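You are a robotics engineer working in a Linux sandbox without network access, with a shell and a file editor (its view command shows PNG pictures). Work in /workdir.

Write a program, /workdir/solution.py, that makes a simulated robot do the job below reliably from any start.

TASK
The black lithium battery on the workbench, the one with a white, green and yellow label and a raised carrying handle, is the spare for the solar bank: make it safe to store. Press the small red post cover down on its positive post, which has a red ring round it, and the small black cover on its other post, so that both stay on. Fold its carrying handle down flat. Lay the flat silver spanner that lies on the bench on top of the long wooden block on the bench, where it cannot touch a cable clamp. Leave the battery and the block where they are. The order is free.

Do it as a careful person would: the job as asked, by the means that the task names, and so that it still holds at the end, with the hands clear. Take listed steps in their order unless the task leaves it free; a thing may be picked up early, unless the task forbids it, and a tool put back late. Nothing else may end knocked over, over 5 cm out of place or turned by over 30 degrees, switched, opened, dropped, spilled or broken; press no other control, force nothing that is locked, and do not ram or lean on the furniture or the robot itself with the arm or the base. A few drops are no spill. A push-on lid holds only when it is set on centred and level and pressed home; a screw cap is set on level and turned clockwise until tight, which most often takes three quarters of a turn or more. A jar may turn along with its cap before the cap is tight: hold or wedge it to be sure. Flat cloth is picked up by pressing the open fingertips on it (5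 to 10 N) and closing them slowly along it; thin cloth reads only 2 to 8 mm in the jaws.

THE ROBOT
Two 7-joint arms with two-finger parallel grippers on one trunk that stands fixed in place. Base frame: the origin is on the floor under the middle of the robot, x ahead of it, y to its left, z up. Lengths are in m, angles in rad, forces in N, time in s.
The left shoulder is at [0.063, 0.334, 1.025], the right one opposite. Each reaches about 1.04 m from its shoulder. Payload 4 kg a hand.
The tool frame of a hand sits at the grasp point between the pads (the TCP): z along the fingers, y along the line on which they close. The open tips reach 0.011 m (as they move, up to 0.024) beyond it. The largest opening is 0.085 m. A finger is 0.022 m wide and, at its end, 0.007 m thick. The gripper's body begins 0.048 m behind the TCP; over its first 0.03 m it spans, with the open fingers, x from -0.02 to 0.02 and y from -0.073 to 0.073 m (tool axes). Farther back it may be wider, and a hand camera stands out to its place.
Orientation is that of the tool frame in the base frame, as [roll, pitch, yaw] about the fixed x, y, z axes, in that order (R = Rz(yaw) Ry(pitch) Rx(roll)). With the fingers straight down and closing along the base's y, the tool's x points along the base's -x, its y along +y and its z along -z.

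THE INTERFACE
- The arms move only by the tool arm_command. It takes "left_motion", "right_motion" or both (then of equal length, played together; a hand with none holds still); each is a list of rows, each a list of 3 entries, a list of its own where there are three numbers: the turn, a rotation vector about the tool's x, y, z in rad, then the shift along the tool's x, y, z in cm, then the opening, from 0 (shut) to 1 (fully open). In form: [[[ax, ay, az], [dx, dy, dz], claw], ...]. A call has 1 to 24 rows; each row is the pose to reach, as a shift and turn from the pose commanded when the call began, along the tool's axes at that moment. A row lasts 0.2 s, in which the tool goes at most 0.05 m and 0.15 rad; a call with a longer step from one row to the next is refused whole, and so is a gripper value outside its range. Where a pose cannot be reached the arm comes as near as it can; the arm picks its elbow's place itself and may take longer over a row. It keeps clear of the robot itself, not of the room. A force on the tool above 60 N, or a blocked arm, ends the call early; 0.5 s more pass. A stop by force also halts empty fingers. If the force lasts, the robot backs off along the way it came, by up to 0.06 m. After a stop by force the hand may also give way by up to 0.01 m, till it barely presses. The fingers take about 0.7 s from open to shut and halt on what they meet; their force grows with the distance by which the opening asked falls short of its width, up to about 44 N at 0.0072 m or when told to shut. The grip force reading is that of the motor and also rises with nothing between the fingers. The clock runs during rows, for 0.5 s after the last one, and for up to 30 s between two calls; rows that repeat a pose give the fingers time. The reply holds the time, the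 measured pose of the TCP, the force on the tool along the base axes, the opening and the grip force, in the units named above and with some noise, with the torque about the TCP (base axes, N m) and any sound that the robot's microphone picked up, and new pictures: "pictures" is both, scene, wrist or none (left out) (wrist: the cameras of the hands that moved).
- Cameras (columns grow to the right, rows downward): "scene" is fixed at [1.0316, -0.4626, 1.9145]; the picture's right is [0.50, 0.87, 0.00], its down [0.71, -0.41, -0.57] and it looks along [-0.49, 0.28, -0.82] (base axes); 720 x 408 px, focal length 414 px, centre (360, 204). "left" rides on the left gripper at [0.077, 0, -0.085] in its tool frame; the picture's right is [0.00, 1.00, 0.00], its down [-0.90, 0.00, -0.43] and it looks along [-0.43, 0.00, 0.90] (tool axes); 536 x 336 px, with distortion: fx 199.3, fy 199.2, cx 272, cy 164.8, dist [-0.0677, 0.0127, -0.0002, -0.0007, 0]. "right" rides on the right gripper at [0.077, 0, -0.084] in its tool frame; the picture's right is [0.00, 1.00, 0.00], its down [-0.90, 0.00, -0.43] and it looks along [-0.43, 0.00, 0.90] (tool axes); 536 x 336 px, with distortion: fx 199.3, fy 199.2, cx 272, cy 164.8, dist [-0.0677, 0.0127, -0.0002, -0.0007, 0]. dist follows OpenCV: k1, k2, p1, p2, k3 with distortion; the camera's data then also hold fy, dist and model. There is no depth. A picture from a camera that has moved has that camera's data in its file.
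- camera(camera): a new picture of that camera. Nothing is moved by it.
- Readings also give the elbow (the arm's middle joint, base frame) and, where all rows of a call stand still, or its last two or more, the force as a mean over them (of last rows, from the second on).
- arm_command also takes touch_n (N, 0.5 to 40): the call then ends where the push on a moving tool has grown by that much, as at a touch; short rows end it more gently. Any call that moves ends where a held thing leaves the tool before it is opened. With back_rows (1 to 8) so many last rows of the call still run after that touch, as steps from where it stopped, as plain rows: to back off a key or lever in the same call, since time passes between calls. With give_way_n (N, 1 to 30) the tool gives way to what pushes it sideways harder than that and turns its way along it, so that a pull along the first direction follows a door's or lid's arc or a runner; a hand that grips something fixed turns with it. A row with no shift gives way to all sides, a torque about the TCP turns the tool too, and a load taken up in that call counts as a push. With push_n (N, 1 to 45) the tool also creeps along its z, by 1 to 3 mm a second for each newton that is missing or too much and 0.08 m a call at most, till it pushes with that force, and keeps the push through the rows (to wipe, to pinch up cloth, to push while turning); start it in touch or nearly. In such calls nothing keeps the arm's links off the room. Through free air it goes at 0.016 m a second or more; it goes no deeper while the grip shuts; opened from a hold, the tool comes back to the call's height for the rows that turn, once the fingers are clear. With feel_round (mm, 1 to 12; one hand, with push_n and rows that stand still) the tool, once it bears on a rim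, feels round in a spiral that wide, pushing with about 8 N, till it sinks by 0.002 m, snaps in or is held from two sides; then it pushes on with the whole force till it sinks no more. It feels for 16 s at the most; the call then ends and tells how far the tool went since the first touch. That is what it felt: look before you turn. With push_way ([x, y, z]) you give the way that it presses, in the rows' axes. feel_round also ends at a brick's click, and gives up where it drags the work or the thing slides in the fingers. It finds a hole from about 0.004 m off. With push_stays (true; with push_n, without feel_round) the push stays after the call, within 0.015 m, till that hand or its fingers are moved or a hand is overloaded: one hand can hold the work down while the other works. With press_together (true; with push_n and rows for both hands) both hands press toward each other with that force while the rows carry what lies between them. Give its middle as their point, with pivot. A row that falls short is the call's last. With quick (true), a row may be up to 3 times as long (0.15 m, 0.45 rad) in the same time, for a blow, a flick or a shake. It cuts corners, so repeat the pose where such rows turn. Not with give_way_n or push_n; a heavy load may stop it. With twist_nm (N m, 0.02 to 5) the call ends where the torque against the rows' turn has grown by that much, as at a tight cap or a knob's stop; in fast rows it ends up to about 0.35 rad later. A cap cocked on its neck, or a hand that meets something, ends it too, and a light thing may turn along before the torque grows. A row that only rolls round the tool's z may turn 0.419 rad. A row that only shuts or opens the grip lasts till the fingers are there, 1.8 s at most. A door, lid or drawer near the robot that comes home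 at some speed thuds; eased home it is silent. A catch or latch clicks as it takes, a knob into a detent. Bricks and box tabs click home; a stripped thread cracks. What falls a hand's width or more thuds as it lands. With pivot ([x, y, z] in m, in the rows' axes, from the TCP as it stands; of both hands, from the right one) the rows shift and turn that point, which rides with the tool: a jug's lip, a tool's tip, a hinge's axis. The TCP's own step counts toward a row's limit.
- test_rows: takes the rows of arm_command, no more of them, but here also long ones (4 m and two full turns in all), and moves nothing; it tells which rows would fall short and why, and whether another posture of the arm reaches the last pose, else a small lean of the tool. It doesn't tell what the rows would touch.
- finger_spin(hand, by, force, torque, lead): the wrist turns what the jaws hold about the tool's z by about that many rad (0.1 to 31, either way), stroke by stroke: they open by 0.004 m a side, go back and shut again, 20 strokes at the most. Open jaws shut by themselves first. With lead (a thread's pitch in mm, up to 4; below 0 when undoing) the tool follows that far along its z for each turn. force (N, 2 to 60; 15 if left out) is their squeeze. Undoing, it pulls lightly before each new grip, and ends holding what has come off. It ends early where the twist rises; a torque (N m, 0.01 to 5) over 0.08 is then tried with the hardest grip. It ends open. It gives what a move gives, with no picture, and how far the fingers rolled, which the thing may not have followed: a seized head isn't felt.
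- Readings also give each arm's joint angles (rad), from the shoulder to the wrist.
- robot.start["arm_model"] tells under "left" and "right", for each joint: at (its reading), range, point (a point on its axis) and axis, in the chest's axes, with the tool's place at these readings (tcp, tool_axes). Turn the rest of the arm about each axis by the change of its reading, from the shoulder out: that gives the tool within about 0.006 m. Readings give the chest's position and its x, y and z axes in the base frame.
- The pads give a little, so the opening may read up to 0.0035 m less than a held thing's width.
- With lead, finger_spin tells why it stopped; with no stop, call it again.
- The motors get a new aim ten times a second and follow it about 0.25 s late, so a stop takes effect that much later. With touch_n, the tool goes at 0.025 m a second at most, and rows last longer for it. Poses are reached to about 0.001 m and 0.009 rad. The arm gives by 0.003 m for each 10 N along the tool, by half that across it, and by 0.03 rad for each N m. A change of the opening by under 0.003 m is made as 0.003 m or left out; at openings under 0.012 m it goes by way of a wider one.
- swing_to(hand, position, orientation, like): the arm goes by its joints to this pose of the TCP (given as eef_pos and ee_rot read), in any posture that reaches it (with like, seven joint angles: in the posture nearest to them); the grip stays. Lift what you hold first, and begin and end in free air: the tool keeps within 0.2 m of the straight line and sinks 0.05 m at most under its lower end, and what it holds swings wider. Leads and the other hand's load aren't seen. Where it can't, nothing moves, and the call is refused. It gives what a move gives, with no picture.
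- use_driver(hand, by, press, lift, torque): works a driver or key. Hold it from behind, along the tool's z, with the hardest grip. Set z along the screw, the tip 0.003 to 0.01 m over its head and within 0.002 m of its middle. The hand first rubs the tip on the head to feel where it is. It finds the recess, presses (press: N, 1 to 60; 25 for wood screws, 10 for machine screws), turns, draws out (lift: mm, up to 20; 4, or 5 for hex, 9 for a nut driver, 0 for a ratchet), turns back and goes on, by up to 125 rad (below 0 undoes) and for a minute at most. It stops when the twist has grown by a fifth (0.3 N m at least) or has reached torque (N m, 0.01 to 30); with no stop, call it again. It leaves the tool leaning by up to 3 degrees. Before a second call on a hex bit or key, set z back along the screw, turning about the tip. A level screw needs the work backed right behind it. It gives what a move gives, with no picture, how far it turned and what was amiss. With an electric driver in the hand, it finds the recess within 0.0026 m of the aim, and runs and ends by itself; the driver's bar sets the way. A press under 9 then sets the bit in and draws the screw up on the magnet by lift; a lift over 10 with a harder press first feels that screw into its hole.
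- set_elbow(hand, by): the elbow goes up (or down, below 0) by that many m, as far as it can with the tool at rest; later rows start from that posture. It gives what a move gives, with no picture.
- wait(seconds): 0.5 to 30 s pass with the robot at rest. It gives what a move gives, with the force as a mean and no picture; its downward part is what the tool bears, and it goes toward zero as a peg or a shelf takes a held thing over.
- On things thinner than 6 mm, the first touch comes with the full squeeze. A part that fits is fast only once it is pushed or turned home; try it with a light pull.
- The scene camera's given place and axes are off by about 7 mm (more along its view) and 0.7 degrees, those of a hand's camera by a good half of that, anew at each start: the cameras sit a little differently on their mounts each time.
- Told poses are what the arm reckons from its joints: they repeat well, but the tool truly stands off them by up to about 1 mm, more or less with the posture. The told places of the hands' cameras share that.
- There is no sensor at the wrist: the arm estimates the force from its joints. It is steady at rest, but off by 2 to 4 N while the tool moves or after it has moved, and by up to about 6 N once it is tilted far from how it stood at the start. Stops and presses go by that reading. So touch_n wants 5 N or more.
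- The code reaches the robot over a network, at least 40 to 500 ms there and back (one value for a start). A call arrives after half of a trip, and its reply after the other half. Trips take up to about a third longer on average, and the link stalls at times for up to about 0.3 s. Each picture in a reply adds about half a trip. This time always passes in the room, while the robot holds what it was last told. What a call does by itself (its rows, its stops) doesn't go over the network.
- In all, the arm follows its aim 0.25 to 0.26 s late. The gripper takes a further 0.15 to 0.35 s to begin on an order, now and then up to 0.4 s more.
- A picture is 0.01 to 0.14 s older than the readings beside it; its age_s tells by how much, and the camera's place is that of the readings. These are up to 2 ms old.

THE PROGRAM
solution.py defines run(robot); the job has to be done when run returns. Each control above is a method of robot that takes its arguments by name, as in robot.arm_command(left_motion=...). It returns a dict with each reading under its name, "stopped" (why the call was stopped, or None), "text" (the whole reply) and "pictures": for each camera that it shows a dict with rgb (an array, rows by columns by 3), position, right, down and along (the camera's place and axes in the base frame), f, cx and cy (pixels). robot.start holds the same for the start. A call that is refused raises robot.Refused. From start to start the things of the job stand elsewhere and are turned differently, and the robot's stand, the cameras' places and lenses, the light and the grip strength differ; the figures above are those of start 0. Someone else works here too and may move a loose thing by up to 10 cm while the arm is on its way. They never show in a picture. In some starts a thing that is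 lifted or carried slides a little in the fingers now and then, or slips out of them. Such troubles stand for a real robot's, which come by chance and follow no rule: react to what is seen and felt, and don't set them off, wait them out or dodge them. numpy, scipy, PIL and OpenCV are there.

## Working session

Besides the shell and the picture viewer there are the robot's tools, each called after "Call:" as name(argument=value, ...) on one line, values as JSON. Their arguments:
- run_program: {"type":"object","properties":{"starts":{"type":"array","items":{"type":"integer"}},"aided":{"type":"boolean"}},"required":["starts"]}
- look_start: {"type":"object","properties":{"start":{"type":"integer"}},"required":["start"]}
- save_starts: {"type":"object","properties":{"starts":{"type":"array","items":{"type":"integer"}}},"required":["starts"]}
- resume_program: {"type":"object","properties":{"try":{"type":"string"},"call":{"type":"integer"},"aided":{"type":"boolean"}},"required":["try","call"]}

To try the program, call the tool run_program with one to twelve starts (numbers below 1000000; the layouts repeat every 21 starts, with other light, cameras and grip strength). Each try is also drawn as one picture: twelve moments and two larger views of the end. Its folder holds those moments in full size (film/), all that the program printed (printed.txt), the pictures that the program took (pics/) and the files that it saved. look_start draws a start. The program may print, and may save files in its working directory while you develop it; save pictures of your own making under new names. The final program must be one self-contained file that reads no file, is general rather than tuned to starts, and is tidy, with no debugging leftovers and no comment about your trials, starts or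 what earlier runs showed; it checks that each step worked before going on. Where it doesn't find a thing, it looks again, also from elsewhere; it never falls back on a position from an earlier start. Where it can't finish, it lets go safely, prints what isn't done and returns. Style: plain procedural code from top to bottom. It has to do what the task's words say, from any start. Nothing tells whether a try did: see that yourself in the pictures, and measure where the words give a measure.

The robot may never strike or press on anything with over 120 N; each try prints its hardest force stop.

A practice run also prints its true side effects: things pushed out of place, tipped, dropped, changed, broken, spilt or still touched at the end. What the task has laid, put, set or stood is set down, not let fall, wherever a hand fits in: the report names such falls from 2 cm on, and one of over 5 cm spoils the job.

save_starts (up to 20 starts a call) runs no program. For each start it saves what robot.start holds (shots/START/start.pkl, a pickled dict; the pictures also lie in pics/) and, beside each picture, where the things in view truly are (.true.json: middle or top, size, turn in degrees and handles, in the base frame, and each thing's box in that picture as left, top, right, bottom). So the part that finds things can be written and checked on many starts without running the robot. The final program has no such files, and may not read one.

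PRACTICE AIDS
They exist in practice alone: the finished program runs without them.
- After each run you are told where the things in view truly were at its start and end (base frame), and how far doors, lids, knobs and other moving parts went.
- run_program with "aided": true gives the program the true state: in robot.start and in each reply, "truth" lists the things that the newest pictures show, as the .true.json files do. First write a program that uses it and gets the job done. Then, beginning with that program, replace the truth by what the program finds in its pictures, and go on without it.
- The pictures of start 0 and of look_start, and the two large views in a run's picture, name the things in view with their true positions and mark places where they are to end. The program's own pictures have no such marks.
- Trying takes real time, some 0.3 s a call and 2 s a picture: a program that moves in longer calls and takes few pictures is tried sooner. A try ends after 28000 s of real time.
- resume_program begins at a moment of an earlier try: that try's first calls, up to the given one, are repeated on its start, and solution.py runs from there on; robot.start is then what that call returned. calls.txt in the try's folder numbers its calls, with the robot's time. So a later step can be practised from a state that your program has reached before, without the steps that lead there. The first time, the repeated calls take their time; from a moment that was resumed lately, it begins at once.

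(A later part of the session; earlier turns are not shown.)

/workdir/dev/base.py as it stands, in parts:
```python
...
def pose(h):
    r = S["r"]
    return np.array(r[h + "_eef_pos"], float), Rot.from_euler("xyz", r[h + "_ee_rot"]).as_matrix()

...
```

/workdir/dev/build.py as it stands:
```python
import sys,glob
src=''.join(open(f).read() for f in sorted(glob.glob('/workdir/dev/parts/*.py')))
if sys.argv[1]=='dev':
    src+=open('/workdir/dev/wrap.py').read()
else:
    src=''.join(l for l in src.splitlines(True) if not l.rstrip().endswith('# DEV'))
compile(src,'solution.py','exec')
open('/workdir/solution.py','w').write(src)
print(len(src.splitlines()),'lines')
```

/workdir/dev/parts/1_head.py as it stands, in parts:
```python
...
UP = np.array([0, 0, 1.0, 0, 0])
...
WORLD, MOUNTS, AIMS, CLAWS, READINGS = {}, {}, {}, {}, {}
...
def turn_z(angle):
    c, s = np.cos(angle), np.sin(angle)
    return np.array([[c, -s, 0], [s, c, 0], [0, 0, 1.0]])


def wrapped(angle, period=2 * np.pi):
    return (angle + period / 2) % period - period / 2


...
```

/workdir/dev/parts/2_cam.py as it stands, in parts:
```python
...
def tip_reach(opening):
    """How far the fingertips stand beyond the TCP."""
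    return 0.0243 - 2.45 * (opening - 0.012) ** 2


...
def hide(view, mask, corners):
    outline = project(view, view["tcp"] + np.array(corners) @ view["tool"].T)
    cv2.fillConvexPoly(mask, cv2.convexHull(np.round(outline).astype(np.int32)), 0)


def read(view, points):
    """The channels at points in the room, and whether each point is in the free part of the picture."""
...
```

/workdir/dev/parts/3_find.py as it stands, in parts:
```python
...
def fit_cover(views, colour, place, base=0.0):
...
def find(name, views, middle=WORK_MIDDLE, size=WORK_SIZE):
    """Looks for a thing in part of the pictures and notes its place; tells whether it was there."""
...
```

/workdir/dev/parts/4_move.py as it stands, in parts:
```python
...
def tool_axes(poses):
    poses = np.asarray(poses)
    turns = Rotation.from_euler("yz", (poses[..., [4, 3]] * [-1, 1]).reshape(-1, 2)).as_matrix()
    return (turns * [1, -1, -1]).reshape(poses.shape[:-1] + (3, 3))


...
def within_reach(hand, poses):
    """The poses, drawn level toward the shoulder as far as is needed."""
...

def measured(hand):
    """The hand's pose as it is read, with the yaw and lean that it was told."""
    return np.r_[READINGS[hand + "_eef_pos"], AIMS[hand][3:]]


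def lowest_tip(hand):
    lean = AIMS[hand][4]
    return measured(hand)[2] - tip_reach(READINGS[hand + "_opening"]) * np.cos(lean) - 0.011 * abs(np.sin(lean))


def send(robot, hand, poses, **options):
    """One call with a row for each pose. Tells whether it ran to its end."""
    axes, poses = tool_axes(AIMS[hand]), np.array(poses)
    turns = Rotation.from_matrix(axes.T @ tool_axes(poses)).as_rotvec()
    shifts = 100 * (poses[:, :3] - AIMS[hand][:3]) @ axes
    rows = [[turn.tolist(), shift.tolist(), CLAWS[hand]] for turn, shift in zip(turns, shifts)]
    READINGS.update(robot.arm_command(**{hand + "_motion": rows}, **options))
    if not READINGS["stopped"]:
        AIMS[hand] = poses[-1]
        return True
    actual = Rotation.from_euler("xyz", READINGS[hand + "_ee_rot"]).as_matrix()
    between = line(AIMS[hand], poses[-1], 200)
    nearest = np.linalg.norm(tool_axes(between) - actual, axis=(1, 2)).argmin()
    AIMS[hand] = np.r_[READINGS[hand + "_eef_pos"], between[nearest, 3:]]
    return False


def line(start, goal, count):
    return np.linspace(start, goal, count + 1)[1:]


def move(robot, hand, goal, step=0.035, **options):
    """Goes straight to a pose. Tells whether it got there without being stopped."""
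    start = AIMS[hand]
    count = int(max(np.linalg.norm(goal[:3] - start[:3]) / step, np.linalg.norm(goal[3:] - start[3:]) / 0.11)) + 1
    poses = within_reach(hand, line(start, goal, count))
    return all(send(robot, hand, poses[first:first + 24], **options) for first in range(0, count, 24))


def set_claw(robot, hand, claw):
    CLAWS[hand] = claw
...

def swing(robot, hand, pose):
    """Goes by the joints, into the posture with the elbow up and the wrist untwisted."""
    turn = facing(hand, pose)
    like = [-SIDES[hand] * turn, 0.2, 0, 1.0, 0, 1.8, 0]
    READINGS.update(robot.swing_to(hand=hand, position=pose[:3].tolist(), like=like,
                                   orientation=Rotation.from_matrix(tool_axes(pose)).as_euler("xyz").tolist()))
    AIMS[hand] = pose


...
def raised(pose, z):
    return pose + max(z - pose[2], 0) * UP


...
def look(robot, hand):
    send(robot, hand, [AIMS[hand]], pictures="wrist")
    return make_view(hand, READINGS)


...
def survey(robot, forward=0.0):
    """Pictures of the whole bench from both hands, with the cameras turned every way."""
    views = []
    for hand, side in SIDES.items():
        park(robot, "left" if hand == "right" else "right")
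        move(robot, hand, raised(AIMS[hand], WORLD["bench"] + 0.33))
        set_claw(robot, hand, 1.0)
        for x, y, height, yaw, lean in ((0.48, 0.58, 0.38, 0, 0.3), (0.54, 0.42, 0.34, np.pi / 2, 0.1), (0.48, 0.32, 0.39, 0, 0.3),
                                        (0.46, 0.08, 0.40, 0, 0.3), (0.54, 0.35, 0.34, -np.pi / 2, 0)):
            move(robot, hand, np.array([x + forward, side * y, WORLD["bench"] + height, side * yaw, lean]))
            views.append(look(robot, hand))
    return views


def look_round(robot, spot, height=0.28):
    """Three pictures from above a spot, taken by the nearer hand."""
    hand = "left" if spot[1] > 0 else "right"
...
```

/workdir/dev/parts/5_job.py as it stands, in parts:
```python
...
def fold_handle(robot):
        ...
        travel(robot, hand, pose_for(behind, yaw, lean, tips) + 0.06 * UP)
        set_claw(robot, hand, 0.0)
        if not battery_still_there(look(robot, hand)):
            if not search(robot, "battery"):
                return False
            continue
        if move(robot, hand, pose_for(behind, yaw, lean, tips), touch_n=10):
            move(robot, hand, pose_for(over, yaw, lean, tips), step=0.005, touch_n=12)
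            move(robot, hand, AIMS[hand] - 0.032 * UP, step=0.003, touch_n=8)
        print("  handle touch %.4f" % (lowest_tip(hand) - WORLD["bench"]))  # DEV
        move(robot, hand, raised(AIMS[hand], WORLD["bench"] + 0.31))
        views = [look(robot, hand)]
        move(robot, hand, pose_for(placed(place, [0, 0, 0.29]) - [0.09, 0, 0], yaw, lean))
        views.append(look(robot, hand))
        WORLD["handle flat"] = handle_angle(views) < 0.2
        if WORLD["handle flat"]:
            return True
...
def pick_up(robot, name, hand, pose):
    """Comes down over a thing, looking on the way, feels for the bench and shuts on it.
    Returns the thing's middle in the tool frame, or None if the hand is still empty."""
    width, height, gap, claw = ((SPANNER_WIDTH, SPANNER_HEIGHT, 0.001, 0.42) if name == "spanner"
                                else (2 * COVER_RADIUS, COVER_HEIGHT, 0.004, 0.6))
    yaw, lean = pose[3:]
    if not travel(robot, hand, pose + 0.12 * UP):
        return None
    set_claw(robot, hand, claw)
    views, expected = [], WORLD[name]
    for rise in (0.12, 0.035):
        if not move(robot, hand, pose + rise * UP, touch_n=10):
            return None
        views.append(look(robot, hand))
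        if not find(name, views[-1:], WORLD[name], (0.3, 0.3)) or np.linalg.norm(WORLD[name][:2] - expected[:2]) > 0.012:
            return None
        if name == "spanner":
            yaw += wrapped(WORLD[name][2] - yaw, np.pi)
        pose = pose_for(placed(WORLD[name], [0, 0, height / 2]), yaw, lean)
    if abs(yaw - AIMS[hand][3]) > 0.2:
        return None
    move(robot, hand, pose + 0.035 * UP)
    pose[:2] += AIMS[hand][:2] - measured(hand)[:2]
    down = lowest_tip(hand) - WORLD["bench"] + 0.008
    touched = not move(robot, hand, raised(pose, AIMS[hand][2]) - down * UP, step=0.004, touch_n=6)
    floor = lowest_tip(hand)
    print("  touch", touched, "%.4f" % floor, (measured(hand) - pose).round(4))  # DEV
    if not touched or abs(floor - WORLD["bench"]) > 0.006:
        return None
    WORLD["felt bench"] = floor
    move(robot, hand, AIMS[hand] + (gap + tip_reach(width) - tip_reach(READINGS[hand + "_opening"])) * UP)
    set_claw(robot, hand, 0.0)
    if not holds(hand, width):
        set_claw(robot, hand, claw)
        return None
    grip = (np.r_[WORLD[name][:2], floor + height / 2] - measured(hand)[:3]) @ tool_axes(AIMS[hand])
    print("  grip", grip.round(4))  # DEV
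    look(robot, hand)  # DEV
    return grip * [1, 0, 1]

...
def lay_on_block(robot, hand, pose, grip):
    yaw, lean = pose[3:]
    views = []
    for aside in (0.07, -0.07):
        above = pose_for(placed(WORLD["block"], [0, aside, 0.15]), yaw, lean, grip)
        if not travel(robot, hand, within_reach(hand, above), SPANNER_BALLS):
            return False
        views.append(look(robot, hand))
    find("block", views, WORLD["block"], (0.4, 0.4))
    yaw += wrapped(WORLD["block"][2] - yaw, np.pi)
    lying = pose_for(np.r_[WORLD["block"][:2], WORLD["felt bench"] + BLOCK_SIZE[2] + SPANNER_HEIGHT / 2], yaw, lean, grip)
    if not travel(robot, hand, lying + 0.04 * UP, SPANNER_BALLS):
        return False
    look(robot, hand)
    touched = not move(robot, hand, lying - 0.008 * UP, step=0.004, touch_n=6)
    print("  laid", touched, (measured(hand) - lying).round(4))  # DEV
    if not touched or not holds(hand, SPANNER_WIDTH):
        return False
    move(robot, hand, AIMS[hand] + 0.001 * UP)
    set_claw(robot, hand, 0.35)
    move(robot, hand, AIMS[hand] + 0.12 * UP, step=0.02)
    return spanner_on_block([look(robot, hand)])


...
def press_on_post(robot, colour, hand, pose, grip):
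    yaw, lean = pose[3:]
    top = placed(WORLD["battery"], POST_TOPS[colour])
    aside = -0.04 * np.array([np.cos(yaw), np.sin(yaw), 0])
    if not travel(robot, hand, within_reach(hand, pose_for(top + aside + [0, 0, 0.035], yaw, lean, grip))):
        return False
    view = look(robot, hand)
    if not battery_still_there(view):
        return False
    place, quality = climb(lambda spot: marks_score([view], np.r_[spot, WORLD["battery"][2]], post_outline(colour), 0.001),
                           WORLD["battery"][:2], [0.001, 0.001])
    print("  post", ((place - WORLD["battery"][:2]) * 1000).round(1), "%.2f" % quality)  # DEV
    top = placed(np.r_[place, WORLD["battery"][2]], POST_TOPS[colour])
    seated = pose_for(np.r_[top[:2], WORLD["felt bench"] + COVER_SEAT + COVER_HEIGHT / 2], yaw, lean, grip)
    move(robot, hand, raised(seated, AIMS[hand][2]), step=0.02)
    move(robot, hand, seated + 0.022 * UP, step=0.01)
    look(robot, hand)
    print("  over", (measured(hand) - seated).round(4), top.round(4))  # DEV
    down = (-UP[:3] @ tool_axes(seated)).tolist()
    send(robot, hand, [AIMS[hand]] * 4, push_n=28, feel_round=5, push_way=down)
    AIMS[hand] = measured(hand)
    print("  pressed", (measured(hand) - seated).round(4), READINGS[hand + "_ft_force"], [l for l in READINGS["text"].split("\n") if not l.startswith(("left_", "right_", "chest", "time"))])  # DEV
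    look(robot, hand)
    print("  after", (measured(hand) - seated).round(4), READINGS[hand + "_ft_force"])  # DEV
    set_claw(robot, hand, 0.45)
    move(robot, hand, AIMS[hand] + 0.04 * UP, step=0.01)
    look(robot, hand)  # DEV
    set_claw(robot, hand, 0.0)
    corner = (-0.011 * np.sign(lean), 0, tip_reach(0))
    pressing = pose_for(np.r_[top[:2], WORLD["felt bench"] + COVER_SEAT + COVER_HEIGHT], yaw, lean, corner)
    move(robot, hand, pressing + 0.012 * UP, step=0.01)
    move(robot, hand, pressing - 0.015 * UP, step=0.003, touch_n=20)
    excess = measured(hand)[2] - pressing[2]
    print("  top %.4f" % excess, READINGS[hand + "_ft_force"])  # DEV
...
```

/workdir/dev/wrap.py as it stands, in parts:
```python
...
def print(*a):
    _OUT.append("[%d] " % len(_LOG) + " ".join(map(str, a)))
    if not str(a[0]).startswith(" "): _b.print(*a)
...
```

View /tmp/m.png

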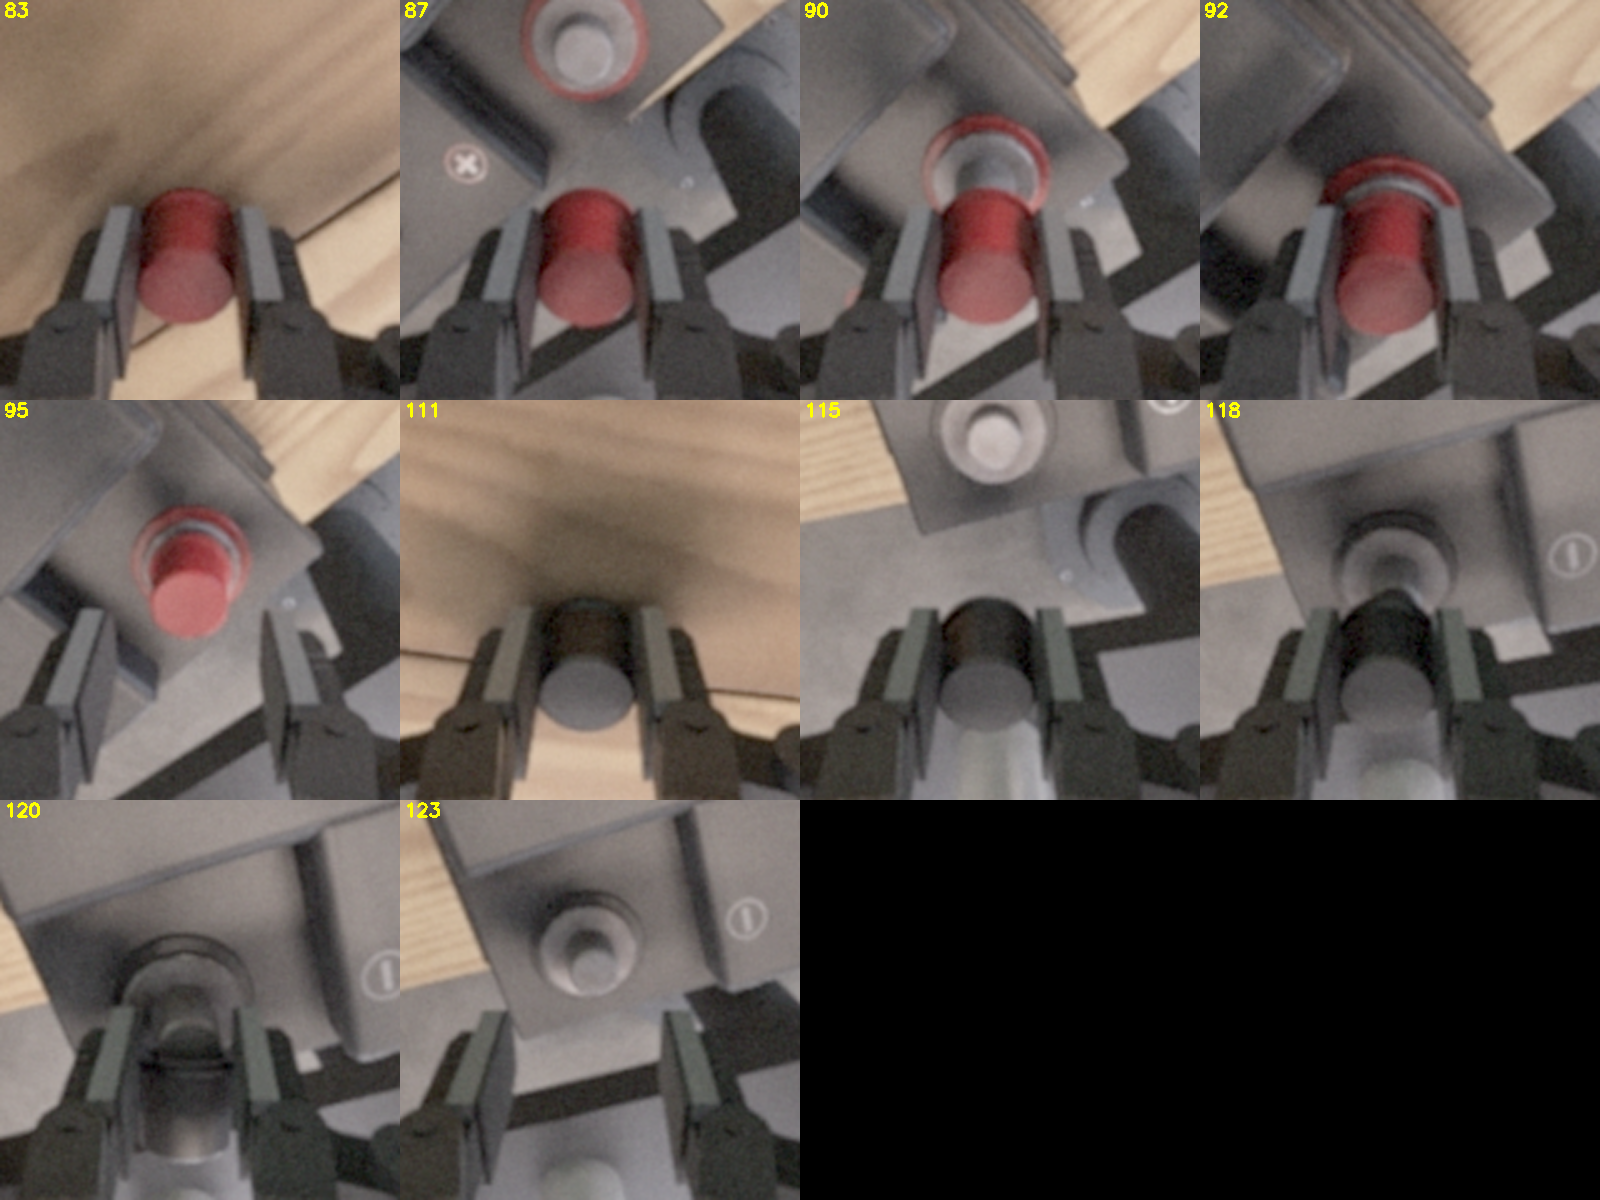

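```bash
cd /workdir/dev/parts && python3 - <<'EOF'
s=open('4_move.py').read()
a=s.index('def measured(hand):'); b=s.index('def swing(')
s=s[:a]+'''def measured(hand):
    """The hand's pose as it is read, with the yaw and lean that it was told."""
    return np.r_[READINGS[hand + "_eef_pos"], AIMS[hand][3:]]


def measured_axes(hand):
    return Rotation.from_euler("xyz", READINGS[hand + "_ee_rot"]).as_matrix()


def lowest_tip(hand):
    lean = AIMS[hand][4]
    return measured(hand)[2] - tip_reach(READINGS[hand + "_opening"]) * np.cos(lean) - 0.011 * abs(np.sin(lean))


def send(robot, hand, turns, shifts, **options):
    """One call with a row for each turn and shift (tool axes). Tells whether it ran to its end."""
    rows = [[turn.tolist(), (100 * shift).tolist(), CLAWS[hand]] for turn, shift in zip(turns, shifts)]
    READINGS.update(robot.arm_command(**{hand + "_motion": rows}, **options))
    return not READINGS["stopped"]


def stay(robot, hand, count, **options):
    return send(robot, hand, np.zeros((count, 3)), np.zeros((count, 3)), **options)


def line(start, goal, count):
    return np.linspace(start, goal, count + 1)[1:]


def move(robot, hand, goal, step=0.035, **options):
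    """Goes straight to a pose. Tells whether it got there without being stopped."""
    start = measured(hand)
    count = int(max(np.linalg.norm(goal[:3] - start[:3]) / step, np.linalg.norm(goal[3:] - start[3:]) / 0.1)) + 1
    path = within_reach(hand, line(start, goal, count))
    for poses in np.array_split(path, (count + 23) // 24):
        axes = measured_axes(hand)
        turns = Rotation.from_matrix(axes.T @ tool_axes(poses)).as_rotvec()
        shifts = (poses[:, :3] - measured(hand)[:3]) @ axes
        lead = int(max(np.linalg.norm(turns[0]) / 0.14, np.linalg.norm(shifts[0]) / 0.048))
        for _ in range(lead):
            send(robot, hand, turns[:1] / (lead + 1), shifts[:1] / (lead + 1), **options)
        if lead:
            return move(robot, hand, goal, step, **options)
        if not send(robot, hand, turns, shifts, **options):
            nearest = np.linalg.norm(tool_axes(poses) - measured_axes(hand), axis=(1, 2)).argmin()
            AIMS[hand] = np.r_[measured(hand)[:3], poses[nearest, 3:]]
            return False
        AIMS[hand] = poses[-1]
    return True


def centre(robot, hand, spot):
    """Nudges the hand level till it stands over a spot."""
    for _ in range(3):
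        miss = np.r_[spot[:2] - measured(hand)[:2], 0]
        if not 0.0005 < np.linalg.norm(miss) < 0.01:
            return
        send(robot, hand, np.zeros((2, 3)), np.tile(miss @ measured_axes(hand), (2, 1)))


def rise(robot, hand, height, step=0.02, **options):
    """Goes straight up, or down if the height is negative."""
    count = min(int(abs(height) / step) + 1, 24)
    arrived = send(robot, hand, np.zeros((count, 3)), line(np.zeros(3), height * measured_axes(hand)[2], count), **options)
    AIMS[hand] = measured(hand)
    return arrived


def set_claw(robot, hand, claw):
    CLAWS[hand] = claw
    stay(robot, hand, 5)


'''+s[b:]
s=s.replace('''    send(robot, hand, [AIMS[hand]], pictures="wrist")''','''    stay(robot, hand, 1, pictures="wrist")''')
# simpler handling of a first row that is too long
s=s.replace('''        lead = int(max(np.linalg.norm(turns[0]) / 0.14, np.linalg.norm(shifts[0]) / 0.048))
        for _ in range(lead):
            send(robot, hand, turns[:1] / (lead + 1), shifts[:1] / (lead + 1), **options)
        if lead:
            return move(robot, hand, goal, step, **options)
        if not send(robot, hand, turns, shifts, **options):''','''        if not send(robot, hand, turns, shifts, **options):''')
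s=s.replace('''    """One call with a row for each turn and shift (tool axes). Tells whether it ran to its end."""
    rows = [[turn.tolist(), (100 * shift).tolist(), CLAWS[hand]] for turn, shift in zip(turns, shifts)]
    READINGS.update(robot.arm_command(**{hand + "_motion": rows}, **options))
    return not READINGS["stopped"]
''','''    """One call through turns and shifts (tool axes), with rows put in where a step is long. Tells whether it ran to its end."""
    rows, last = [], np.zeros(6)
    for goal in np.hstack([turns, shifts]):
        count = int(max(np.linalg.norm((goal - last)[:3]) / 0.14, np.linalg.norm((goal - last)[3:]) / 0.048)) + 1
        rows += [[row[:3].tolist(), (100 * row[3:]).tolist(), CLAWS[hand]] for row in line(last, goal, count)]
        last = goal
    READINGS.update(robot.arm_command(**{hand + "_motion": rows[:24]}, **options))
    return not READINGS["stopped"]
''').replace("(count + 23) // 24","(count + 19) // 20")
open('4_move.py','w').write(s)

s=open('5_job.py').read()
s=s.replace('''        views.append(look(robot, hand))
        if not find(name, views[-1:], WORLD[name], (0.3, 0.3)) or np.linalg.norm(WORLD[name][:2] - expected[:2]) > 0.012:
            return None
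        if name == "spanner":
            yaw += wrapped(WORLD[name][2] - yaw, np.pi)
''','''        view = look(robot, hand)
        if name == "spanner":
            there = find(name, [view], WORLD[name], (0.3, 0.3))
            yaw += wrapped(WORLD[name][2] - yaw, np.pi)
        else:
            place, quality = fit_cover([view], name, WORLD[name])
            print("  close", place.round(4), "%.2f" % quality)  # DEV
            there = quality > 0.7
            if there:
                WORLD[name] = place
        if not there or np.linalg.norm(WORLD[name][:2] - expected[:2]) > 0.012:
            return None
''').replace("views, expected = [], WORLD[name]","expected = WORLD[name]").replace("for rise in (0.12, 0.035):","for above in (0.12, 0.035):").replace("pose + rise * UP","pose + above * UP")
s=s.replace('''    pose[:2] += AIMS[hand][:2] - measured(hand)[:2]
    down = lowest_tip(hand) - WORLD["bench"] + 0.008
    touched = not move(robot, hand, raised(pose, AIMS[hand][2]) - down * UP, step=0.004, touch_n=6)
''','''    centre(robot, hand, pose)
    touched = not rise(robot, hand, WORLD["bench"] - 0.008 - lowest_tip(hand), step=0.004, touch_n=6)
''')
s=s.replace('''    move(robot, hand, AIMS[hand] + (gap + tip_reach(width) - tip_reach(READINGS[hand + "_opening"])) * UP)
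''','''    rise(robot, hand, gap + tip_reach(width) - tip_reach(READINGS[hand + "_opening"]))
''')
s=s.replace("move(robot, hand, AIMS[hand] - 0.032 * UP, step=0.003, touch_n=8)","rise(robot, hand, -0.032, step=0.003, touch_n=8)")
s=s.replace('''[0, aside, 0.15]), yaw, lean, grip)
''','''[0, aside, 0.22]) - 0.03 * turn_z(yaw)[:, 0], yaw, lean, grip)
''').replace('''        views.append(look(robot, hand))
    find("block"''','''        views.append(look(robot, hand))
        hide(views[-1], views[-1]["free"], [grip + (x, y, z) for x in (-0.1, 0.1) for y in (-0.017, 0.017) for z in (-0.005, 0.005)])
    find("block"''')
s=s.replace("move(robot, hand, AIMS[hand] + 0.001 * UP)","rise(robot, hand, 0.001)")
a=s.index('    move(robot, hand, seated + 0.022'); b=s.index('    set_claw(robot, hand, 0.45)')
s=s[:a]+'''    move(robot, hand, seated + 0.023 * UP, step=0.01)
    centre(robot, hand, seated)
    look(robot, hand)
    print("  over", (measured(hand) - seated).round(4), top.round(4))  # DEV
    rise(robot, hand, seated[2] - 0.002 - measured(hand)[2], step=0.002, touch_n=5)
    print("  first touch", (measured(hand) - seated).round(4), READINGS[hand + "_ft_force"])  # DEV
    if measured(hand)[2] - seated[2] > 0.008:
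        stay(robot, hand, 4, push_n=12, feel_round=4, push_way=(-measured_axes(hand)[2]).tolist())
        print("  felt", (measured(hand) - seated).round(4), READINGS[hand + "_ft_force"])  # DEV
    if "snap" not in READINGS["text"]:
        rise(robot, hand, -0.014, step=0.002, touch_n=24)
    print("  pressed", (measured(hand) - seated).round(4), READINGS[hand + "_ft_force"])  # DEV
    look(robot, hand)
    print("  after", (measured(hand) - seated).round(4), READINGS[hand + "_ft_force"])  # DEV
'''+s[b:]
s=s.replace("move(robot, hand, AIMS[hand] + 0.04 * UP, step=0.01)","rise(robot, hand, 0.04, step=0.01)")
open('5_job.py','w').write(s)
EOF
cd /workdir && python3 dev/build.py dev
```

```text
1056 lines
```

Call:
run_program(starts=[22,23,24,30,32,33,38,39], aided=true)

```text
start 22: the program ran to its end; ended at 359 s after 168 calls; force stops 0; side effects: none; picture: runs/010_start22/film.png
truly, at the start (base frame, m): lithium battery middle [0.592, 0.209, 0.917], turned 178.0 degrees; handle of battery zero four two one middle [0.604, 0.208, 1.056], turned to 90.0 degrees (shut 0.0, open 92.0); spanner middle [0.588, -0.203, 0.823], turned 6.0 degrees; long wood block middle [0.573, -0.419, 0.839], turned 7.0 degrees; gauge button of battery zero four two one middle [0.541, 0.175, 1.012], slid to -0.0 (shut 0.0, open 0.002)
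truly, at the end (base frame, m): lithium battery middle [0.592, 0.209, 0.917], turned 178.0 degrees; handle of battery zero four two one middle [0.644, 0.207, 1.016], turned to -0.0 degrees (shut 0.0, open 92.0); spanner middle [0.572, -0.419, 0.861], turned 7.0 degrees; long wood block middle [0.573, -0.419, 0.839], turned 7.0 degrees; black post cover middle [0.541, 0.34, 1.008], turned 170.0 degrees; gauge button of battery zero four two one middle [0.541, 0.175, 1.012], slid to -0.0 (shut 0.0, open 0.002)
truly, parts that move: handle of battery zero four two one turns from 0 (shut) to 92 (open) degrees: 90 at the start, -0 to 90 on the way, -0 at the end; gauge button of battery zero four two one slides from 0 (shut) to 2 (open) mm: -0 at the start, -0 to -0 on the way, -0 at the end; wing nut of the left red link clamp turns from 0 (shut) to 180 (open) degrees: 0 at the start, 0 to 0 on the way, 0 at the end; multimeter dial turns from -50 (shut) to 50 (open) degrees: 0 at the start, 0 to 0 on the way, 0 at the end; wing nut of the left black link clamp turns from 0 (shut) to 180 (open) degrees: 0 at the start, 0 to 0 on the way, 0 at the end; wing nut of the black inverter clamp turns from 0 (shut) to 180 (open) degrees: 0 at the start, 0 to 0 on the way, 0 at the end; middle bench drawer slides from 0 (shut) to 360 (open) mm: 0 at the start, 0 to 0 on the way, 0 at the end; wing nut of the right red link clamp turns from 0 (shut) to 180 (open) degrees: -0 at the start, -0 to -0 on the way, -0 at the end
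handle False
spanner True
red True
black True

start 23: the program ran to its end; ended at 350 s after 173 calls; force stops 0; side effects: none; picture: runs/010_start23/film.png
truly, at the start (base frame, m): lithium battery middle [0.56, 0.15, 0.917], turned 180.0 degrees; handle of battery zero four two one middle [0.572, 0.15, 1.056], turned to 90.0 degrees (shut 0.0, open 92.0); spanner middle [0.481, -0.121, 0.823], turned -87.0 degrees; long wood block middle [0.624, -0.332, 0.839], turned -87.0 degrees; gauge button of battery zero four two one middle [0.51, 0.114, 1.012], slid to -0.0 (shut 0.0, open 0.002)
truly, at the end (base frame, m): lithium battery middle [0.56, 0.15, 0.917], turned 180.0 degrees; handle of battery zero four two one middle [0.612, 0.15, 1.016], turned to -0.0 degrees (shut 0.0, open 92.0); spanner middle [0.629, -0.331, 0.861], turned -91.0 degrees; long wood block middle [0.624, -0.332, 0.839], turned -87.0 degrees; black post cover middle [0.504, 0.279, 1.008], turned -121.0 degrees
truly, parts that move: handle of battery zero four two one turns from 0 (shut) to 92 (open) degrees: 90 at the start, -0 to 90 on the way, -0 at the end; gauge button of battery zero four two one slides from 0 (shut) to 2 (open) mm: -0 at the start, -0 to -0 on the way, -0 at the end; wing nut of the left red link clamp turns from 0 (shut) to 180 (open) degrees: 0 at the start, 0 to 0 on the way, 0 at the end; multimeter dial turns from -50 (shut) to 50 (open) degrees: 0 at the start, 0 to 0 on the way, 0 at the end; wing nut of the left black link clamp turns from 0 (shut) to 180 (open) degrees: 0 at the start, 0 to 0 on the way, 0 at the end; wing nut of the black inverter clamp turns from 0 (shut) to 180 (open) degrees: 0 at the start, 0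 to 0 on the way, 0 at the end; wing nut of the right red link clamp turns from 0 (shut) to 180 (open) degrees: -0 at the start, -0 to -0 on the way, -0 at the end; middle bench drawer slides from 0 (shut) to 360 (open) mm: 0 at the start, 0 to 0 on the way, 0 at the end
handle True
spanner False
red True
black True

start 24: the program ran to its end; ended at 272 s after 136 calls; force stops 0; side effects: none; picture: runs/010_start24/film.png
truly, at the start (base frame, m): lithium battery middle [0.56, 0.15, 0.917], turned 180.0 degrees; handle of battery zero four two one middle [0.572, 0.15, 1.056], turned to 90.0 degrees (shut 0.0, open 92.0); spanner middle [0.475, -0.198, 0.823], turned 97.0 degrees; long wood block middle [0.575, -0.482, 0.839], turned 117.0 degrees; gauge button of battery zero four two one middle [0.51, 0.114, 1.012], slid to -0.0 (shut 0.0, open 0.002)
truly, at the end (base frame, m): lithium battery middle [0.56, 0.15, 0.917], turned 180.0 degrees; handle of battery zero four two one middle [0.612, 0.15, 1.016], turned to -0.0 degrees (shut 0.0, open 92.0); spanner middle [0.575, -0.483, 0.861], turned -63.0 degrees; long wood block middle [0.575, -0.482, 0.839], turned 117.0 degrees; black post cover middle [0.504, 0.279, 1.008], turned -120.0 degrees
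truly, parts that move: handle of battery zero four two one turns from 0 (shut) to 92 (open) degrees: 90 at the start, -0 to 90 on the way, -0 at the end; gauge button of battery zero four two one slides from 0 (shut) to 2 (open) mm: -0 at the start, -0 to -0 on the way, -0 at the end; wing nut of the left red link clamp turns from 0 (shut) to 180 (open) degrees: 0 at the start, 0 to 0 on the way, 0 at the end; multimeter dial turns from -50 (shut) to 50 (open) degrees: 0 at the start, 0 to 0 on the way, 0 at the end; wing nut of the left black link clamp turns from 0 (shut) to 180 (open) degrees: 0 at the start, 0 to 0 on the way, 0 at the end; wing nut of the black inverter clamp turns from 0 (shut) to 180 (open) degrees: 0 at the start, 0 to 0 on the way, 0 at the end; wing nut of the right red link clamp turns from 0 (shut) to 180 (open) degrees: -0 at the start, -0 to -0 on the way, -0 at the end; middle bench drawer slides from 0 (shut) to 360 (open) mm: 0 at the start, 0 to 0 on the way, 0 at the end
handle True
spanner True
red True
black True

start 30: the program ran to its end; ended at 472 s after 209 calls; force stops 0; side effects: spanner was dropped, not set down; picture: runs/010_start30/film.png
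truly, at the start (base frame, m): lithium battery middle [0.499, 0.316, 0.917], turned 166.0 degrees; handle of battery zero four two one middle [0.511, 0.313, 1.056], turned to 90.0 degrees (shut 0.0, open 92.0); spanner middle [0.443, -0.134, 0.823], turned 147.0 degrees; long wood block middle [0.56, -0.438, 0.839], turned 98.0 degrees; gauge button of battery zero four two one middle [0.442, 0.293, 1.012], slid to -0.0 (shut 0.0, open 0.002); red post cover middle [0.54, -0.02, 0.832], turned -90.0 degrees
truly, at the end (base frame, m): lithium battery middle [0.499, 0.316, 0.917], turned 166.0 degrees; handle of battery zero four two one middle [0.549, 0.303, 1.016], turned to -0.0 degrees (shut 0.0, open 92.0); spanner middle [0.641, -0.425, 0.823], turned 88.0 degrees; long wood block middle [0.56, -0.438, 0.839], turned 98.0 degrees; black post cover middle [0.477, 0.455, 1.008], turned -120.0 degrees; gauge button of battery zero four two one middle [0.442, 0.293, 1.012], slid to -0.0 (shut 0.0, open 0.002); red post cover middle [0.413, 0.205, 1.008], turned -89.0 degrees; wing nut of the left red link clamp middle [0.648, 0.52, 0.827], turned to 0.0 degrees (shut 0.0, open 180.0)
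truly, parts that move: handle of battery zero four two one turns from 0 (shut) to 92 (open) degrees: 90 at the start, -0 to 90 on the way, -0 at the end; gauge button of battery zero four two one slides from 0 (shut) to 2 (open) mm: -0 at the start, -0 to -0 on the way, -0 at the end; wing nut of the left red link clamp turns from 0 (shut) to 180 (open) degrees: 0 at the start, 0 to 0 on the way, 0 at the end; multimeter dial turns from -50 (shut) to 50 (open) degrees: 0 at the start, 0 to 0 on the way, 0 at the end; wing nut of the left black link clamp turns from 0 (shut) to 180 (open) degrees: 0 at the start, 0 to 0 on the way, 0 at the end; wing nut of the black inverter clamp turns from 0 (shut) to 180 (open) degrees: 0 at the start, 0 to 0 on the way, 0 at the end; middle bench drawer slides from 0 (shut) to 360 (open) mm: 0 at the start, 0 to 0 on the way, 0 at the end; right bench drawer slides from 0 (shut) to 360 (open) mm: 0 at the start, 0 to 0 on the way, 0 at the end
handle True
spanner False
red True
black True

start 32: the program ran to its end; ended at 274 s after 139 calls; force stops 0; side effects: none; picture: runs/010_start32/film.png
truly, at the start (base frame, m): lithium battery middle [0.59, 0.013, 0.917], turned 161.0 degrees; handle of battery zero four two one middle [0.601, 0.009, 1.056], turned to 90.0 degrees (shut 0.0, open 92.0); spanner middle [0.711, -0.311, 0.823], turned -88.0 degrees; long wood block middle [0.541, -0.4, 0.839], turned -101.0 degrees; gauge button of battery zero four two one middle [0.531, -0.005, 1.012], slid to -0.0 (shut 0.0, open 0.002)
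truly, at the end (base frame, m): lithium battery middle [0.59, 0.013, 0.917], turned 161.0 degrees; handle of battery zero four two one middle [0.635, -0.003, 1.035], turned to 27.7 degrees (shut 0.0, open 92.0); spanner middle [0.541, -0.398, 0.861], turned 78.0 degrees; long wood block middle [0.541, -0.4, 0.839], turned -101.0 degrees
truly, parts that move: handle of battery zero four two one turns from 0 (shut) to 92 (open) degrees: 90 at the start, 27.7 to 90 on the way, 27.7 at the end; gauge button of battery zero four two one slides from 0 (shut) to 2 (open) mm: -0 at the start, -0 to -0 on the way, -0 at the end; wing nut of the left red link clamp turns from 0 (shut) to 180 (open) degrees: 0 at the start, 0 to 0 on the way, 0 at the end; multimeter dial turns from -50 (shut) to 50 (open) degrees: 0 at the start, 0 to 0 on the way, 0 at the end; wing nut of the left black link clamp turns from 0 (shut) to 180 (open) degrees: 0 at the start, 0 to 0 on the way, 0 at the end; wing nut of the black inverter clamp turns from 0 (shut) to 180 (open) degrees: 0 at the start, 0 to 0 on the way, 0 at the end; wing nut of the right red link clamp turns from 0 (shut) to 180 (open) degrees: -0 at the start, -0 to -0 on the way, -0 at the end; middle bench drawer slides from 0 (shut) to 360 (open) mm: 0 at the start, 0 to 0 on the way, 0 at the end
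handle True
spanner True
red True
black True

start 33: the program ran to its end; ended at 262 s after 133 calls; force stops 0; side effects: none; picture: runs/010_start33/film.png
truly, at the start (base frame, m): lithium battery middle [0.364, 0.03, 0.917], turned -180.0 degrees; handle of battery zero four two one middle [0.376, 0.03, 1.056], turned to 90.0 degrees (shut 0.0, open 92.0); spanner middle [0.502, -0.529, 0.823], turned -111.0 degrees; long wood block middle [0.344, -0.653, 0.839], turned -60.0 degrees; gauge button of battery zero four two one middle [0.314, -0.006, 1.012], slid to -0.0 (shut 0.0, open 0.002); red post cover middle [0.44, -0.32, 0.832], turned -90.0 degrees
truly, at the end (base frame, m): lithium battery middle [0.364, 0.03, 0.917], turned -180.0 degrees; handle of battery zero four two one middle [0.416, 0.03, 1.016], turned to -0.0 degrees (shut 0.0, open 92.0); spanner middle [0.343, -0.654, 0.861], turned -60.0 degrees; long wood block middle [0.344, -0.653, 0.839], turned -60.0 degrees; black inverter clamp middle [0.59, -0.429, 0.827], turned -90.0 degrees; wing nut of the black inverter clamp middle [0.573, -0.4, 0.827], turned to 0.0 degrees (shut 0.0, open 180.0)
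truly, parts that move: handle of battery zero four two one turns from 0 (shut) to 92 (open) degrees: 90 at the start, -0 to 90 on the way, -0 at the end; gauge button of battery zero four two one slides from 0 (shut) to 2 (open) mm: -0 at the start, -0 to -0 on the way, -0 at the end; wing nut of the black inverter clamp turns from 0 (shut) to 180 (open) degrees: 0 at the start, 0 to 0 on the way, 0 at the end; multimeter dial turns from -50 (shut) to 50 (open) degrees: 0 at the start, 0 to 0 on the way, 0 at the end; wing nut of the left red link clamp turns from 0 (shut) to 180 (open) degrees: 0 at the start, 0 to 0 on the way, 0 at the end; wing nut of the left black link clamp turns from 0 (shut) to 180 (open) degrees: 0 at the start, 0 to 0 on the way, 0 at the end; wing nut of the right red link clamp turns from 0 (shut) to 180 (open) degrees: -0 at the start, -0 to -0 on the way, -0 at the end; wing nut of the right black link clamp turns from 0 (shut) to 180 (open) degrees: -0 at the start, -0 to -0 on the way, -0 at the end
handle True
spanner True
red True
black True

start 38: the program ran to its end; ended at 497 s after 237 calls; force stops 0; side effects: none; picture: runs/010_start38/film.png
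truly, at the start (base frame, m): lithium battery middle [0.429, 0.347, 0.917], turned -11.0 degrees; handle of battery zero four two one middle [0.417, 0.349, 1.056], turned to 90.0 degrees (shut 0.0, open 92.0); spanner middle [0.385, 0.029, 0.823], turned -96.0 degrees; long wood block middle [0.57, -0.294, 0.839], turned -15.0 degrees; gauge button of battery zero four two one middle [0.485, 0.373, 1.012], slid to -0.0 (shut 0.0, open 0.002)
truly, at the end (base frame, m): lithium battery middle [0.429, 0.347, 0.917], turned -11.0 degrees; handle of battery zero four two one middle [0.378, 0.357, 1.016], turned to -0.0 degrees (shut 0.0, open 92.0); spanner middle [0.572, -0.296, 0.861], turned 164.0 degrees; long wood block middle [0.57, -0.294, 0.839], turned -15.0 degrees; red post cover middle [0.509, 0.463, 1.008], turned -1.0 degrees; gauge button of battery zero four two one middle [0.485, 0.373, 1.012], slid to -0.0 (shut 0.0, open 0.002); black post cover middle [0.436, 0.336, 1.022], turned -113.0 degrees; wing nut of the left red link clamp middle [0.598, 0.67, 0.827], turned to 0.0 degrees (shut 0.0, open 180.0); left red link clamp middle [0.615, 0.641, 0.827], turned -90.0 degrees
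truly, parts that move: handle of battery zero four two one turns from 0 (shut) to 92 (open) degrees: 90 at the start, -0 to 90 on the way, -0 at the end; gauge button of battery zero four two one slides from 0 (shut) to 2 (open) mm: -0 at the start, -0 to -0 on the way, -0 at the end; multimeter dial turns from -50 (shut) to 50 (open) degrees: 0 at the start, 0 to 0 on the way, 0 at the end; wing nut of the left red link clamp turns from 0 (shut) to 180 (open) degrees: 0 at the start, 0 to 0 on the way, 0 at the end; wing nut of the left black link clamp turns from 0 (shut) to 180 (open) degrees: 0 at the start, 0 to 0 on the way, 0 at the end; wing nut of the black inverter clamp turns from 0 (shut) to 180 (open) degrees: 0 at the start, 0 to 0 on the way, 0 at the end; wing nut of the right red link clamp turns from 0 (shut) to 180 (open) degrees: -0 at the start, -0 to -0 on the way, -0 at the end; wing nut of the right black link clamp turns from 0 (shut) to 180 (open) degrees: -0 at the start, -0 to -0 on the way, -0 at the end
handle True
spanner True
red True
black False

start 39: the program ran to its end; ended at 421 s after 201 calls; force stops 0; side effects: none; picture: runs/010_start39/film.png
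truly, at the start (base frame, m): lithium battery middle [0.591, 0.165, 0.917], turned 159.0 degrees; handle of battery zero four two one middle [0.602, 0.16, 1.056], turned to 90.0 degrees (shut 0.0, open 92.0); spanner middle [0.668, -0.197, 0.823], turned -174.0 degrees; long wood block middle [0.562, -0.364, 0.839], turned -136.0 degrees; gauge button of battery zero four two one middle [0.532, 0.149, 1.012], slid to -0.0 (shut 0.0, open 0.002)
truly, at the end (base frame, m): lithium battery middle [0.591, 0.165, 0.917], turned 159.0 degrees; handle of battery zero four two one middle [0.636, 0.148, 1.033], turned to 24.4 degrees (shut 0.0, open 92.0); spanner middle [0.561, -0.36, 0.861], turned -135.0 degrees; long wood block middle [0.562, -0.364, 0.839], turned -136.0 degrees; black post cover middle [0.584, 0.305, 1.008], turned -125.0 degrees
truly, parts that move: handle of battery zero four two one turns from 0 (shut) to 92 (open) degrees: 90 at the start, 24.4 to 90 on the way, 24.4 at the end; gauge button of battery zero four two one slides from 0 (shut) to 2 (open) mm: -0 at the start, -0 to -0 on the way, -0 at the end; wing nut of the left red link clamp turns from 0 (shut) to 180 (open) degrees: 0 at the start, 0 to 0 on the way, 0 at the end; multimeter dial turns from -50 (shut) to 50 (open) degrees: 0 at the start, 0 to 0 on the way, 0 at the end; wing nut of the left black link clamp turns from 0 (shut) to 180 (open) degrees: 0 at the start, 0 to 0 on the way, 0 at the end; wing nut of the black inverter clamp turns from 0 (shut) to 180 (open) degrees: 0 at the start, 0 to 0 on the way, 0 at the end; middle bench drawer slides from 0 (shut) to 360 (open) mm: 0 at the start, 0 to 0 on the way, 0 at the end; wing nut of the right red link clamp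 turns from 0 (shut) to 180 (open) degrees: -0 at the start, -0 to -0 on the way, -0 at the end
handle True
spanner False
red True
black True
```

```bash
cd /workdir && cat > dev/o.sh <<'EOF'
#!/bin/bash
# usage: o.sh run from to
awk -v a=$2 -v b=$3 '/^\[[0-9]+\]/{n=substr($1,2)+0} n>=a && n<=b' /workdir/runs/$1/out.txt | grep -v "^ \|handle \[" | sed 's/  */ /g; s/ 0\. 0\. \]/]/; s/; the commanded pose.*//' | cut -c1-170
EOF
chmod +x dev/o.sh; for s in 22 32 39; do echo == $s; dev/o.sh 010_start$s 30 75 | grep -i "handle\|stop\|plan\|TEXT\|batt"; done; echo; for s in 23 30 39; do echo == $s; dev/o.sh 010_start$s 44 130 | grep -v "cover\|close\|post\|over\|pressed\|after\|top\|first" | head -32; done; echo == 38;  dev/o.sh 010_start38 100 175
```

```text
== 22
[35] battery close [ 0.2 -0. -0.5] 0.53
[38] handle touch 0.1913
[42] plan 0.34 left [ 0.57 0.21 1.06 -0.04 0.15] [ 0.65 0.21 1.06 -0.04 0.15]
[45] battery close [-0.3 -0. 0.8] 0.53
[48] handle touch 0.2017
[52] plan 0.34 left [ 0.57 0.21 1.06 -0.04 0.15] [ 0.65 0.21 1.06 -0.04 0.15]
[55] battery close [ 0.2 -0.1 -0.2] 0.54
[58] handle touch 0.2016
[62] plan 0.34 left [ 0.57 0.21 1.06 -0.04 0.15] [ 0.65 0.21 1.06 -0.04 0.15]
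[65] battery close [0. 0.2 0.5] 0.54
[68] handle touch 0.2015
[72] handle False
[72] plan 0.22 right [ 0.59 -0.2 0.84 0.1 0. ] [ 0.57 -0.42 0.88 0.13 0. ]
== 32
[35] battery close [-0.3 0.3 0.8] 0.50
[38] handle touch 0.1914
[42] handle True
[42] plan 0.51 right [ 0.71 -0.31 0.84 -1.53 0. ] [ 0.54 -0.4 0.88 1.37 0. ]
[69] plan 0.77 right [ 0.64 -0.22 0.85 -0.7 -0.3 ] [ 0.5 -0.09 1.03 0.52 -0.3 ]
== 39
[35] battery close [-0.1 0.3 0.6] 0.51
[38] handle touch 0.1882
[42] handle True
[42] plan 0.29 right [ 0.67 -0.2 0.84 0.11 0. ] [ 0.57 -0.37 0.88 0.73 0. ]
[62] STOP stopped in row 5 (right hand): the held thing left the tool

== 23
[49] spanner [ 0.4813 -0.1202 4.7643] [0.85 0.92 0.85 0.92 0.85 0.92]
[51] spanner [ 0.481 -0.1203 4.7646] [0.83 0.91 0.83 0.91 0.83 0.91]
[56] touch True 0.8201 [ 0.0005 -0.0008 -0.0016]
[58] grip [-0.0001 -0. 0.022 ]
[65] block [ 0.6253 -0.3322 1.6289] 0.61 0.81 / 0.17
[69] laid True [0.0002 0.0006 0.0275]
[79] spanner [ 0.6454 -0.3042 4.7414] [0.6 0.63 0.46 0.45 0.63 0.62]
[109] spanner [ 0.6319 -0.3279 4.6992] [0.8 0.83 0.67 0.67 0.61 0.64]
[109] plan inf left [ 0.63 -0.33 0.84 -1.58 0. ] [ 0.63 -0.33 0.88 1.63 0. ]
[109] spanner False
[109] plan 0.19 right [ 0.59 -0.12 0.85 0.35 0. ] [0.5 0.02 1.03 0.7 0. ]
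[117] touch True 0.8201 [ 0.0002 0.0001 -0.0129]
[119] grip [-0.0002 -0.0001 0.016 ]
[129] felt [0.0011 0.0015 0.0009] [-0.1, -0.1, 2.8]
[130] TEXT heard: snap
== 30
[49] spanner [ 0.4434 -0.1346 2.5621] [0.88 0.84 0.88 0.84 0.88 0.84]
[51] spanner [ 0.443 -0.1346 2.5662] [0.88 0.84 0.88 0.84 0.88 0.84]
[53] touch True 0.8201 [-0.0007 0.0001 -0.0013]
[55] grip [ 0.0005 -0.0001 0.0219]
[66] spanner [ 0.4448 -0.1352 2.5606] [0.84 0.82 0.46 0.46 0.51 0.5 ]
[66] plan 0.37 right [ 0.44 -0.14 0.84 -0.58 0. ] [ 0.56 -0.44 0.88 -1.43 0. ]
[70] spanner [ 0.4444 -0.1344 2.5647] [0.88 0.84 0.88 0.84 0.45 0.43]
[72] spanner [ 0.4645 -0.1909 5.6835] [0.74 0.75 0.74 0.75 0.39 0.38]
[82] spanner [ 0.4627 -0.1897 2.5444] [0.89 0.82 0.58 0.57 0.89 0.82]
[82] plan 0.36 right [ 0.46 -0.19 0.84 -0.6 0. ] [ 0.56 -0.44 0.88 -1.43 0. ]
[86] spanner [ 0.4619 -0.189 2.5466] [0.92 0.85 0.92 0.85 0.92 0.85]
[88] spanner [ 0.4618 -0.189 2.5468] [0.91 0.84 0.91 0.84 0.91 0.84]
[93] touch True 0.8202 [ 0.0001 0.0002 -0.0012]
[95] grip [0. 0.0003 0.0218]
[101] block [ 0.5606 -0.4395 1.7061] 0.62 0.77 / 0.25
[102] TEXT heard: thud
[111] spanner [ 0.6396 -0.4232 1.5205] [0.63 0.62 0.64 0.55 0.55 0.56]
== 39
[49] spanner [ 0.667 -0.1988 3.256 ] [0.83 0.92 0.64 0.92 0.52 0.52]
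[51] spanner [ 0.6668 -0.1988 3.2529] [0.82 0.9 0.54 0.53 0.65 0.57]
[53] touch True 0.8197 [-0.0009 -0.0005 -0.0012]
[55] grip [0.0005 0. 0.0222]
[61] block [ 0.5614 -0.3655 0.7506] 0.70 0.86 / 0.19
[71] spanner [ 0.5508 -0.3743 3.9274] [0.69 0.75 0.66 0.66 0.6 0.58]
[101] spanner [ 0.762 -0.8327 4.709 ] [0.69 0.73 0.69 0.67 0.64 0.65]
== 38
[101] spanner [ 0.4105 -0.0412 4.3887] [0.82 0.92 0.82 0.92 0.82 0.92]
[103] spanner [ 0.4107 -0.0412 4.3874] [0.82 0.92 0.82 0.92 0.82 0.92]
[105] touch True 0.8217 [-0.0003 -0.0005 -0.0026]
[107] grip [-0.0001 -0.0007 0.022 ]
[113] block [ 0.5698 -0.2943 2.8609] 0.51 0.72 / 0.25
[117] laid True [ 0.0004 -0.0005 0.0003]
[121] spanner [ 0.5709 -0.2963 2.8533] [0.94 0.86 0.94 0.86 0.94 0.86]
[121] ends [[-0.08, 0.002], [0.077, 0.001]]
[121] spanner True
[121] plan 1.12 left [ 0.49 0.12 0.85 -1.05 -0.4 ] [ 0.52 0.46 1.04 0.35 -0.4 ]
[129] close [0.4907 0.1265 0. ] 0.87
[131] close [0.4911 0.1258 0. ] 0.77
[133] touch True 0.8204 [-0.0001 -0.0001 -0.011]
[135] grip [-0.0004 0.0002 0.0203]
[140] battery close [1. 0.6 3.2] 0.49
[140] post [-0.1 -0.2] 0.54
[143] over [-0.0002 -0.0005 0.023] [0.5089 0.4624 1.0172]
[144] first touch [ 0.0002 -0.0002 0.0176] [-1.7, 0.0, 0.5]
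[145] STOP stopped in row 4 (left hand): it sank and bears again, or is held from two sides
[145] TEXT the left tool went since the first touch: [0.004, 0.0015, -0.0168]
[145] felt [0.0039 0.0012 0.0008] [-1.9, 0.2, 1.4]
[146] TEXT heard: snap
[146] pressed [ 0.0039 0.0014 -0.0003] [-2.7, 0.7, 23.7]
[147] after [ 0.0039 0.0014 -0.0004] [-3.0, 0.5, 23.5]
[153] top -0.0005 [-0.5, 0.7, 2.0]
[154] red True
[154] plan 0.18 left [0.48 0.7 0.86 0.7 0. ] [ 0.46 0.21 1.04 -0.35 0. ]
[159] close [0.4814 0.7005 0. ] 0.85
[161] close [0.4818 0.701 0. ] 0.79
[163] touch True 0.8201 [ 0.0007 0.0001 -0.0156]
[165] grip [-0.0004 -0.0007 0.0152]
[168] STOP stopped in row 13 (left hand): the held thing left the tool
```

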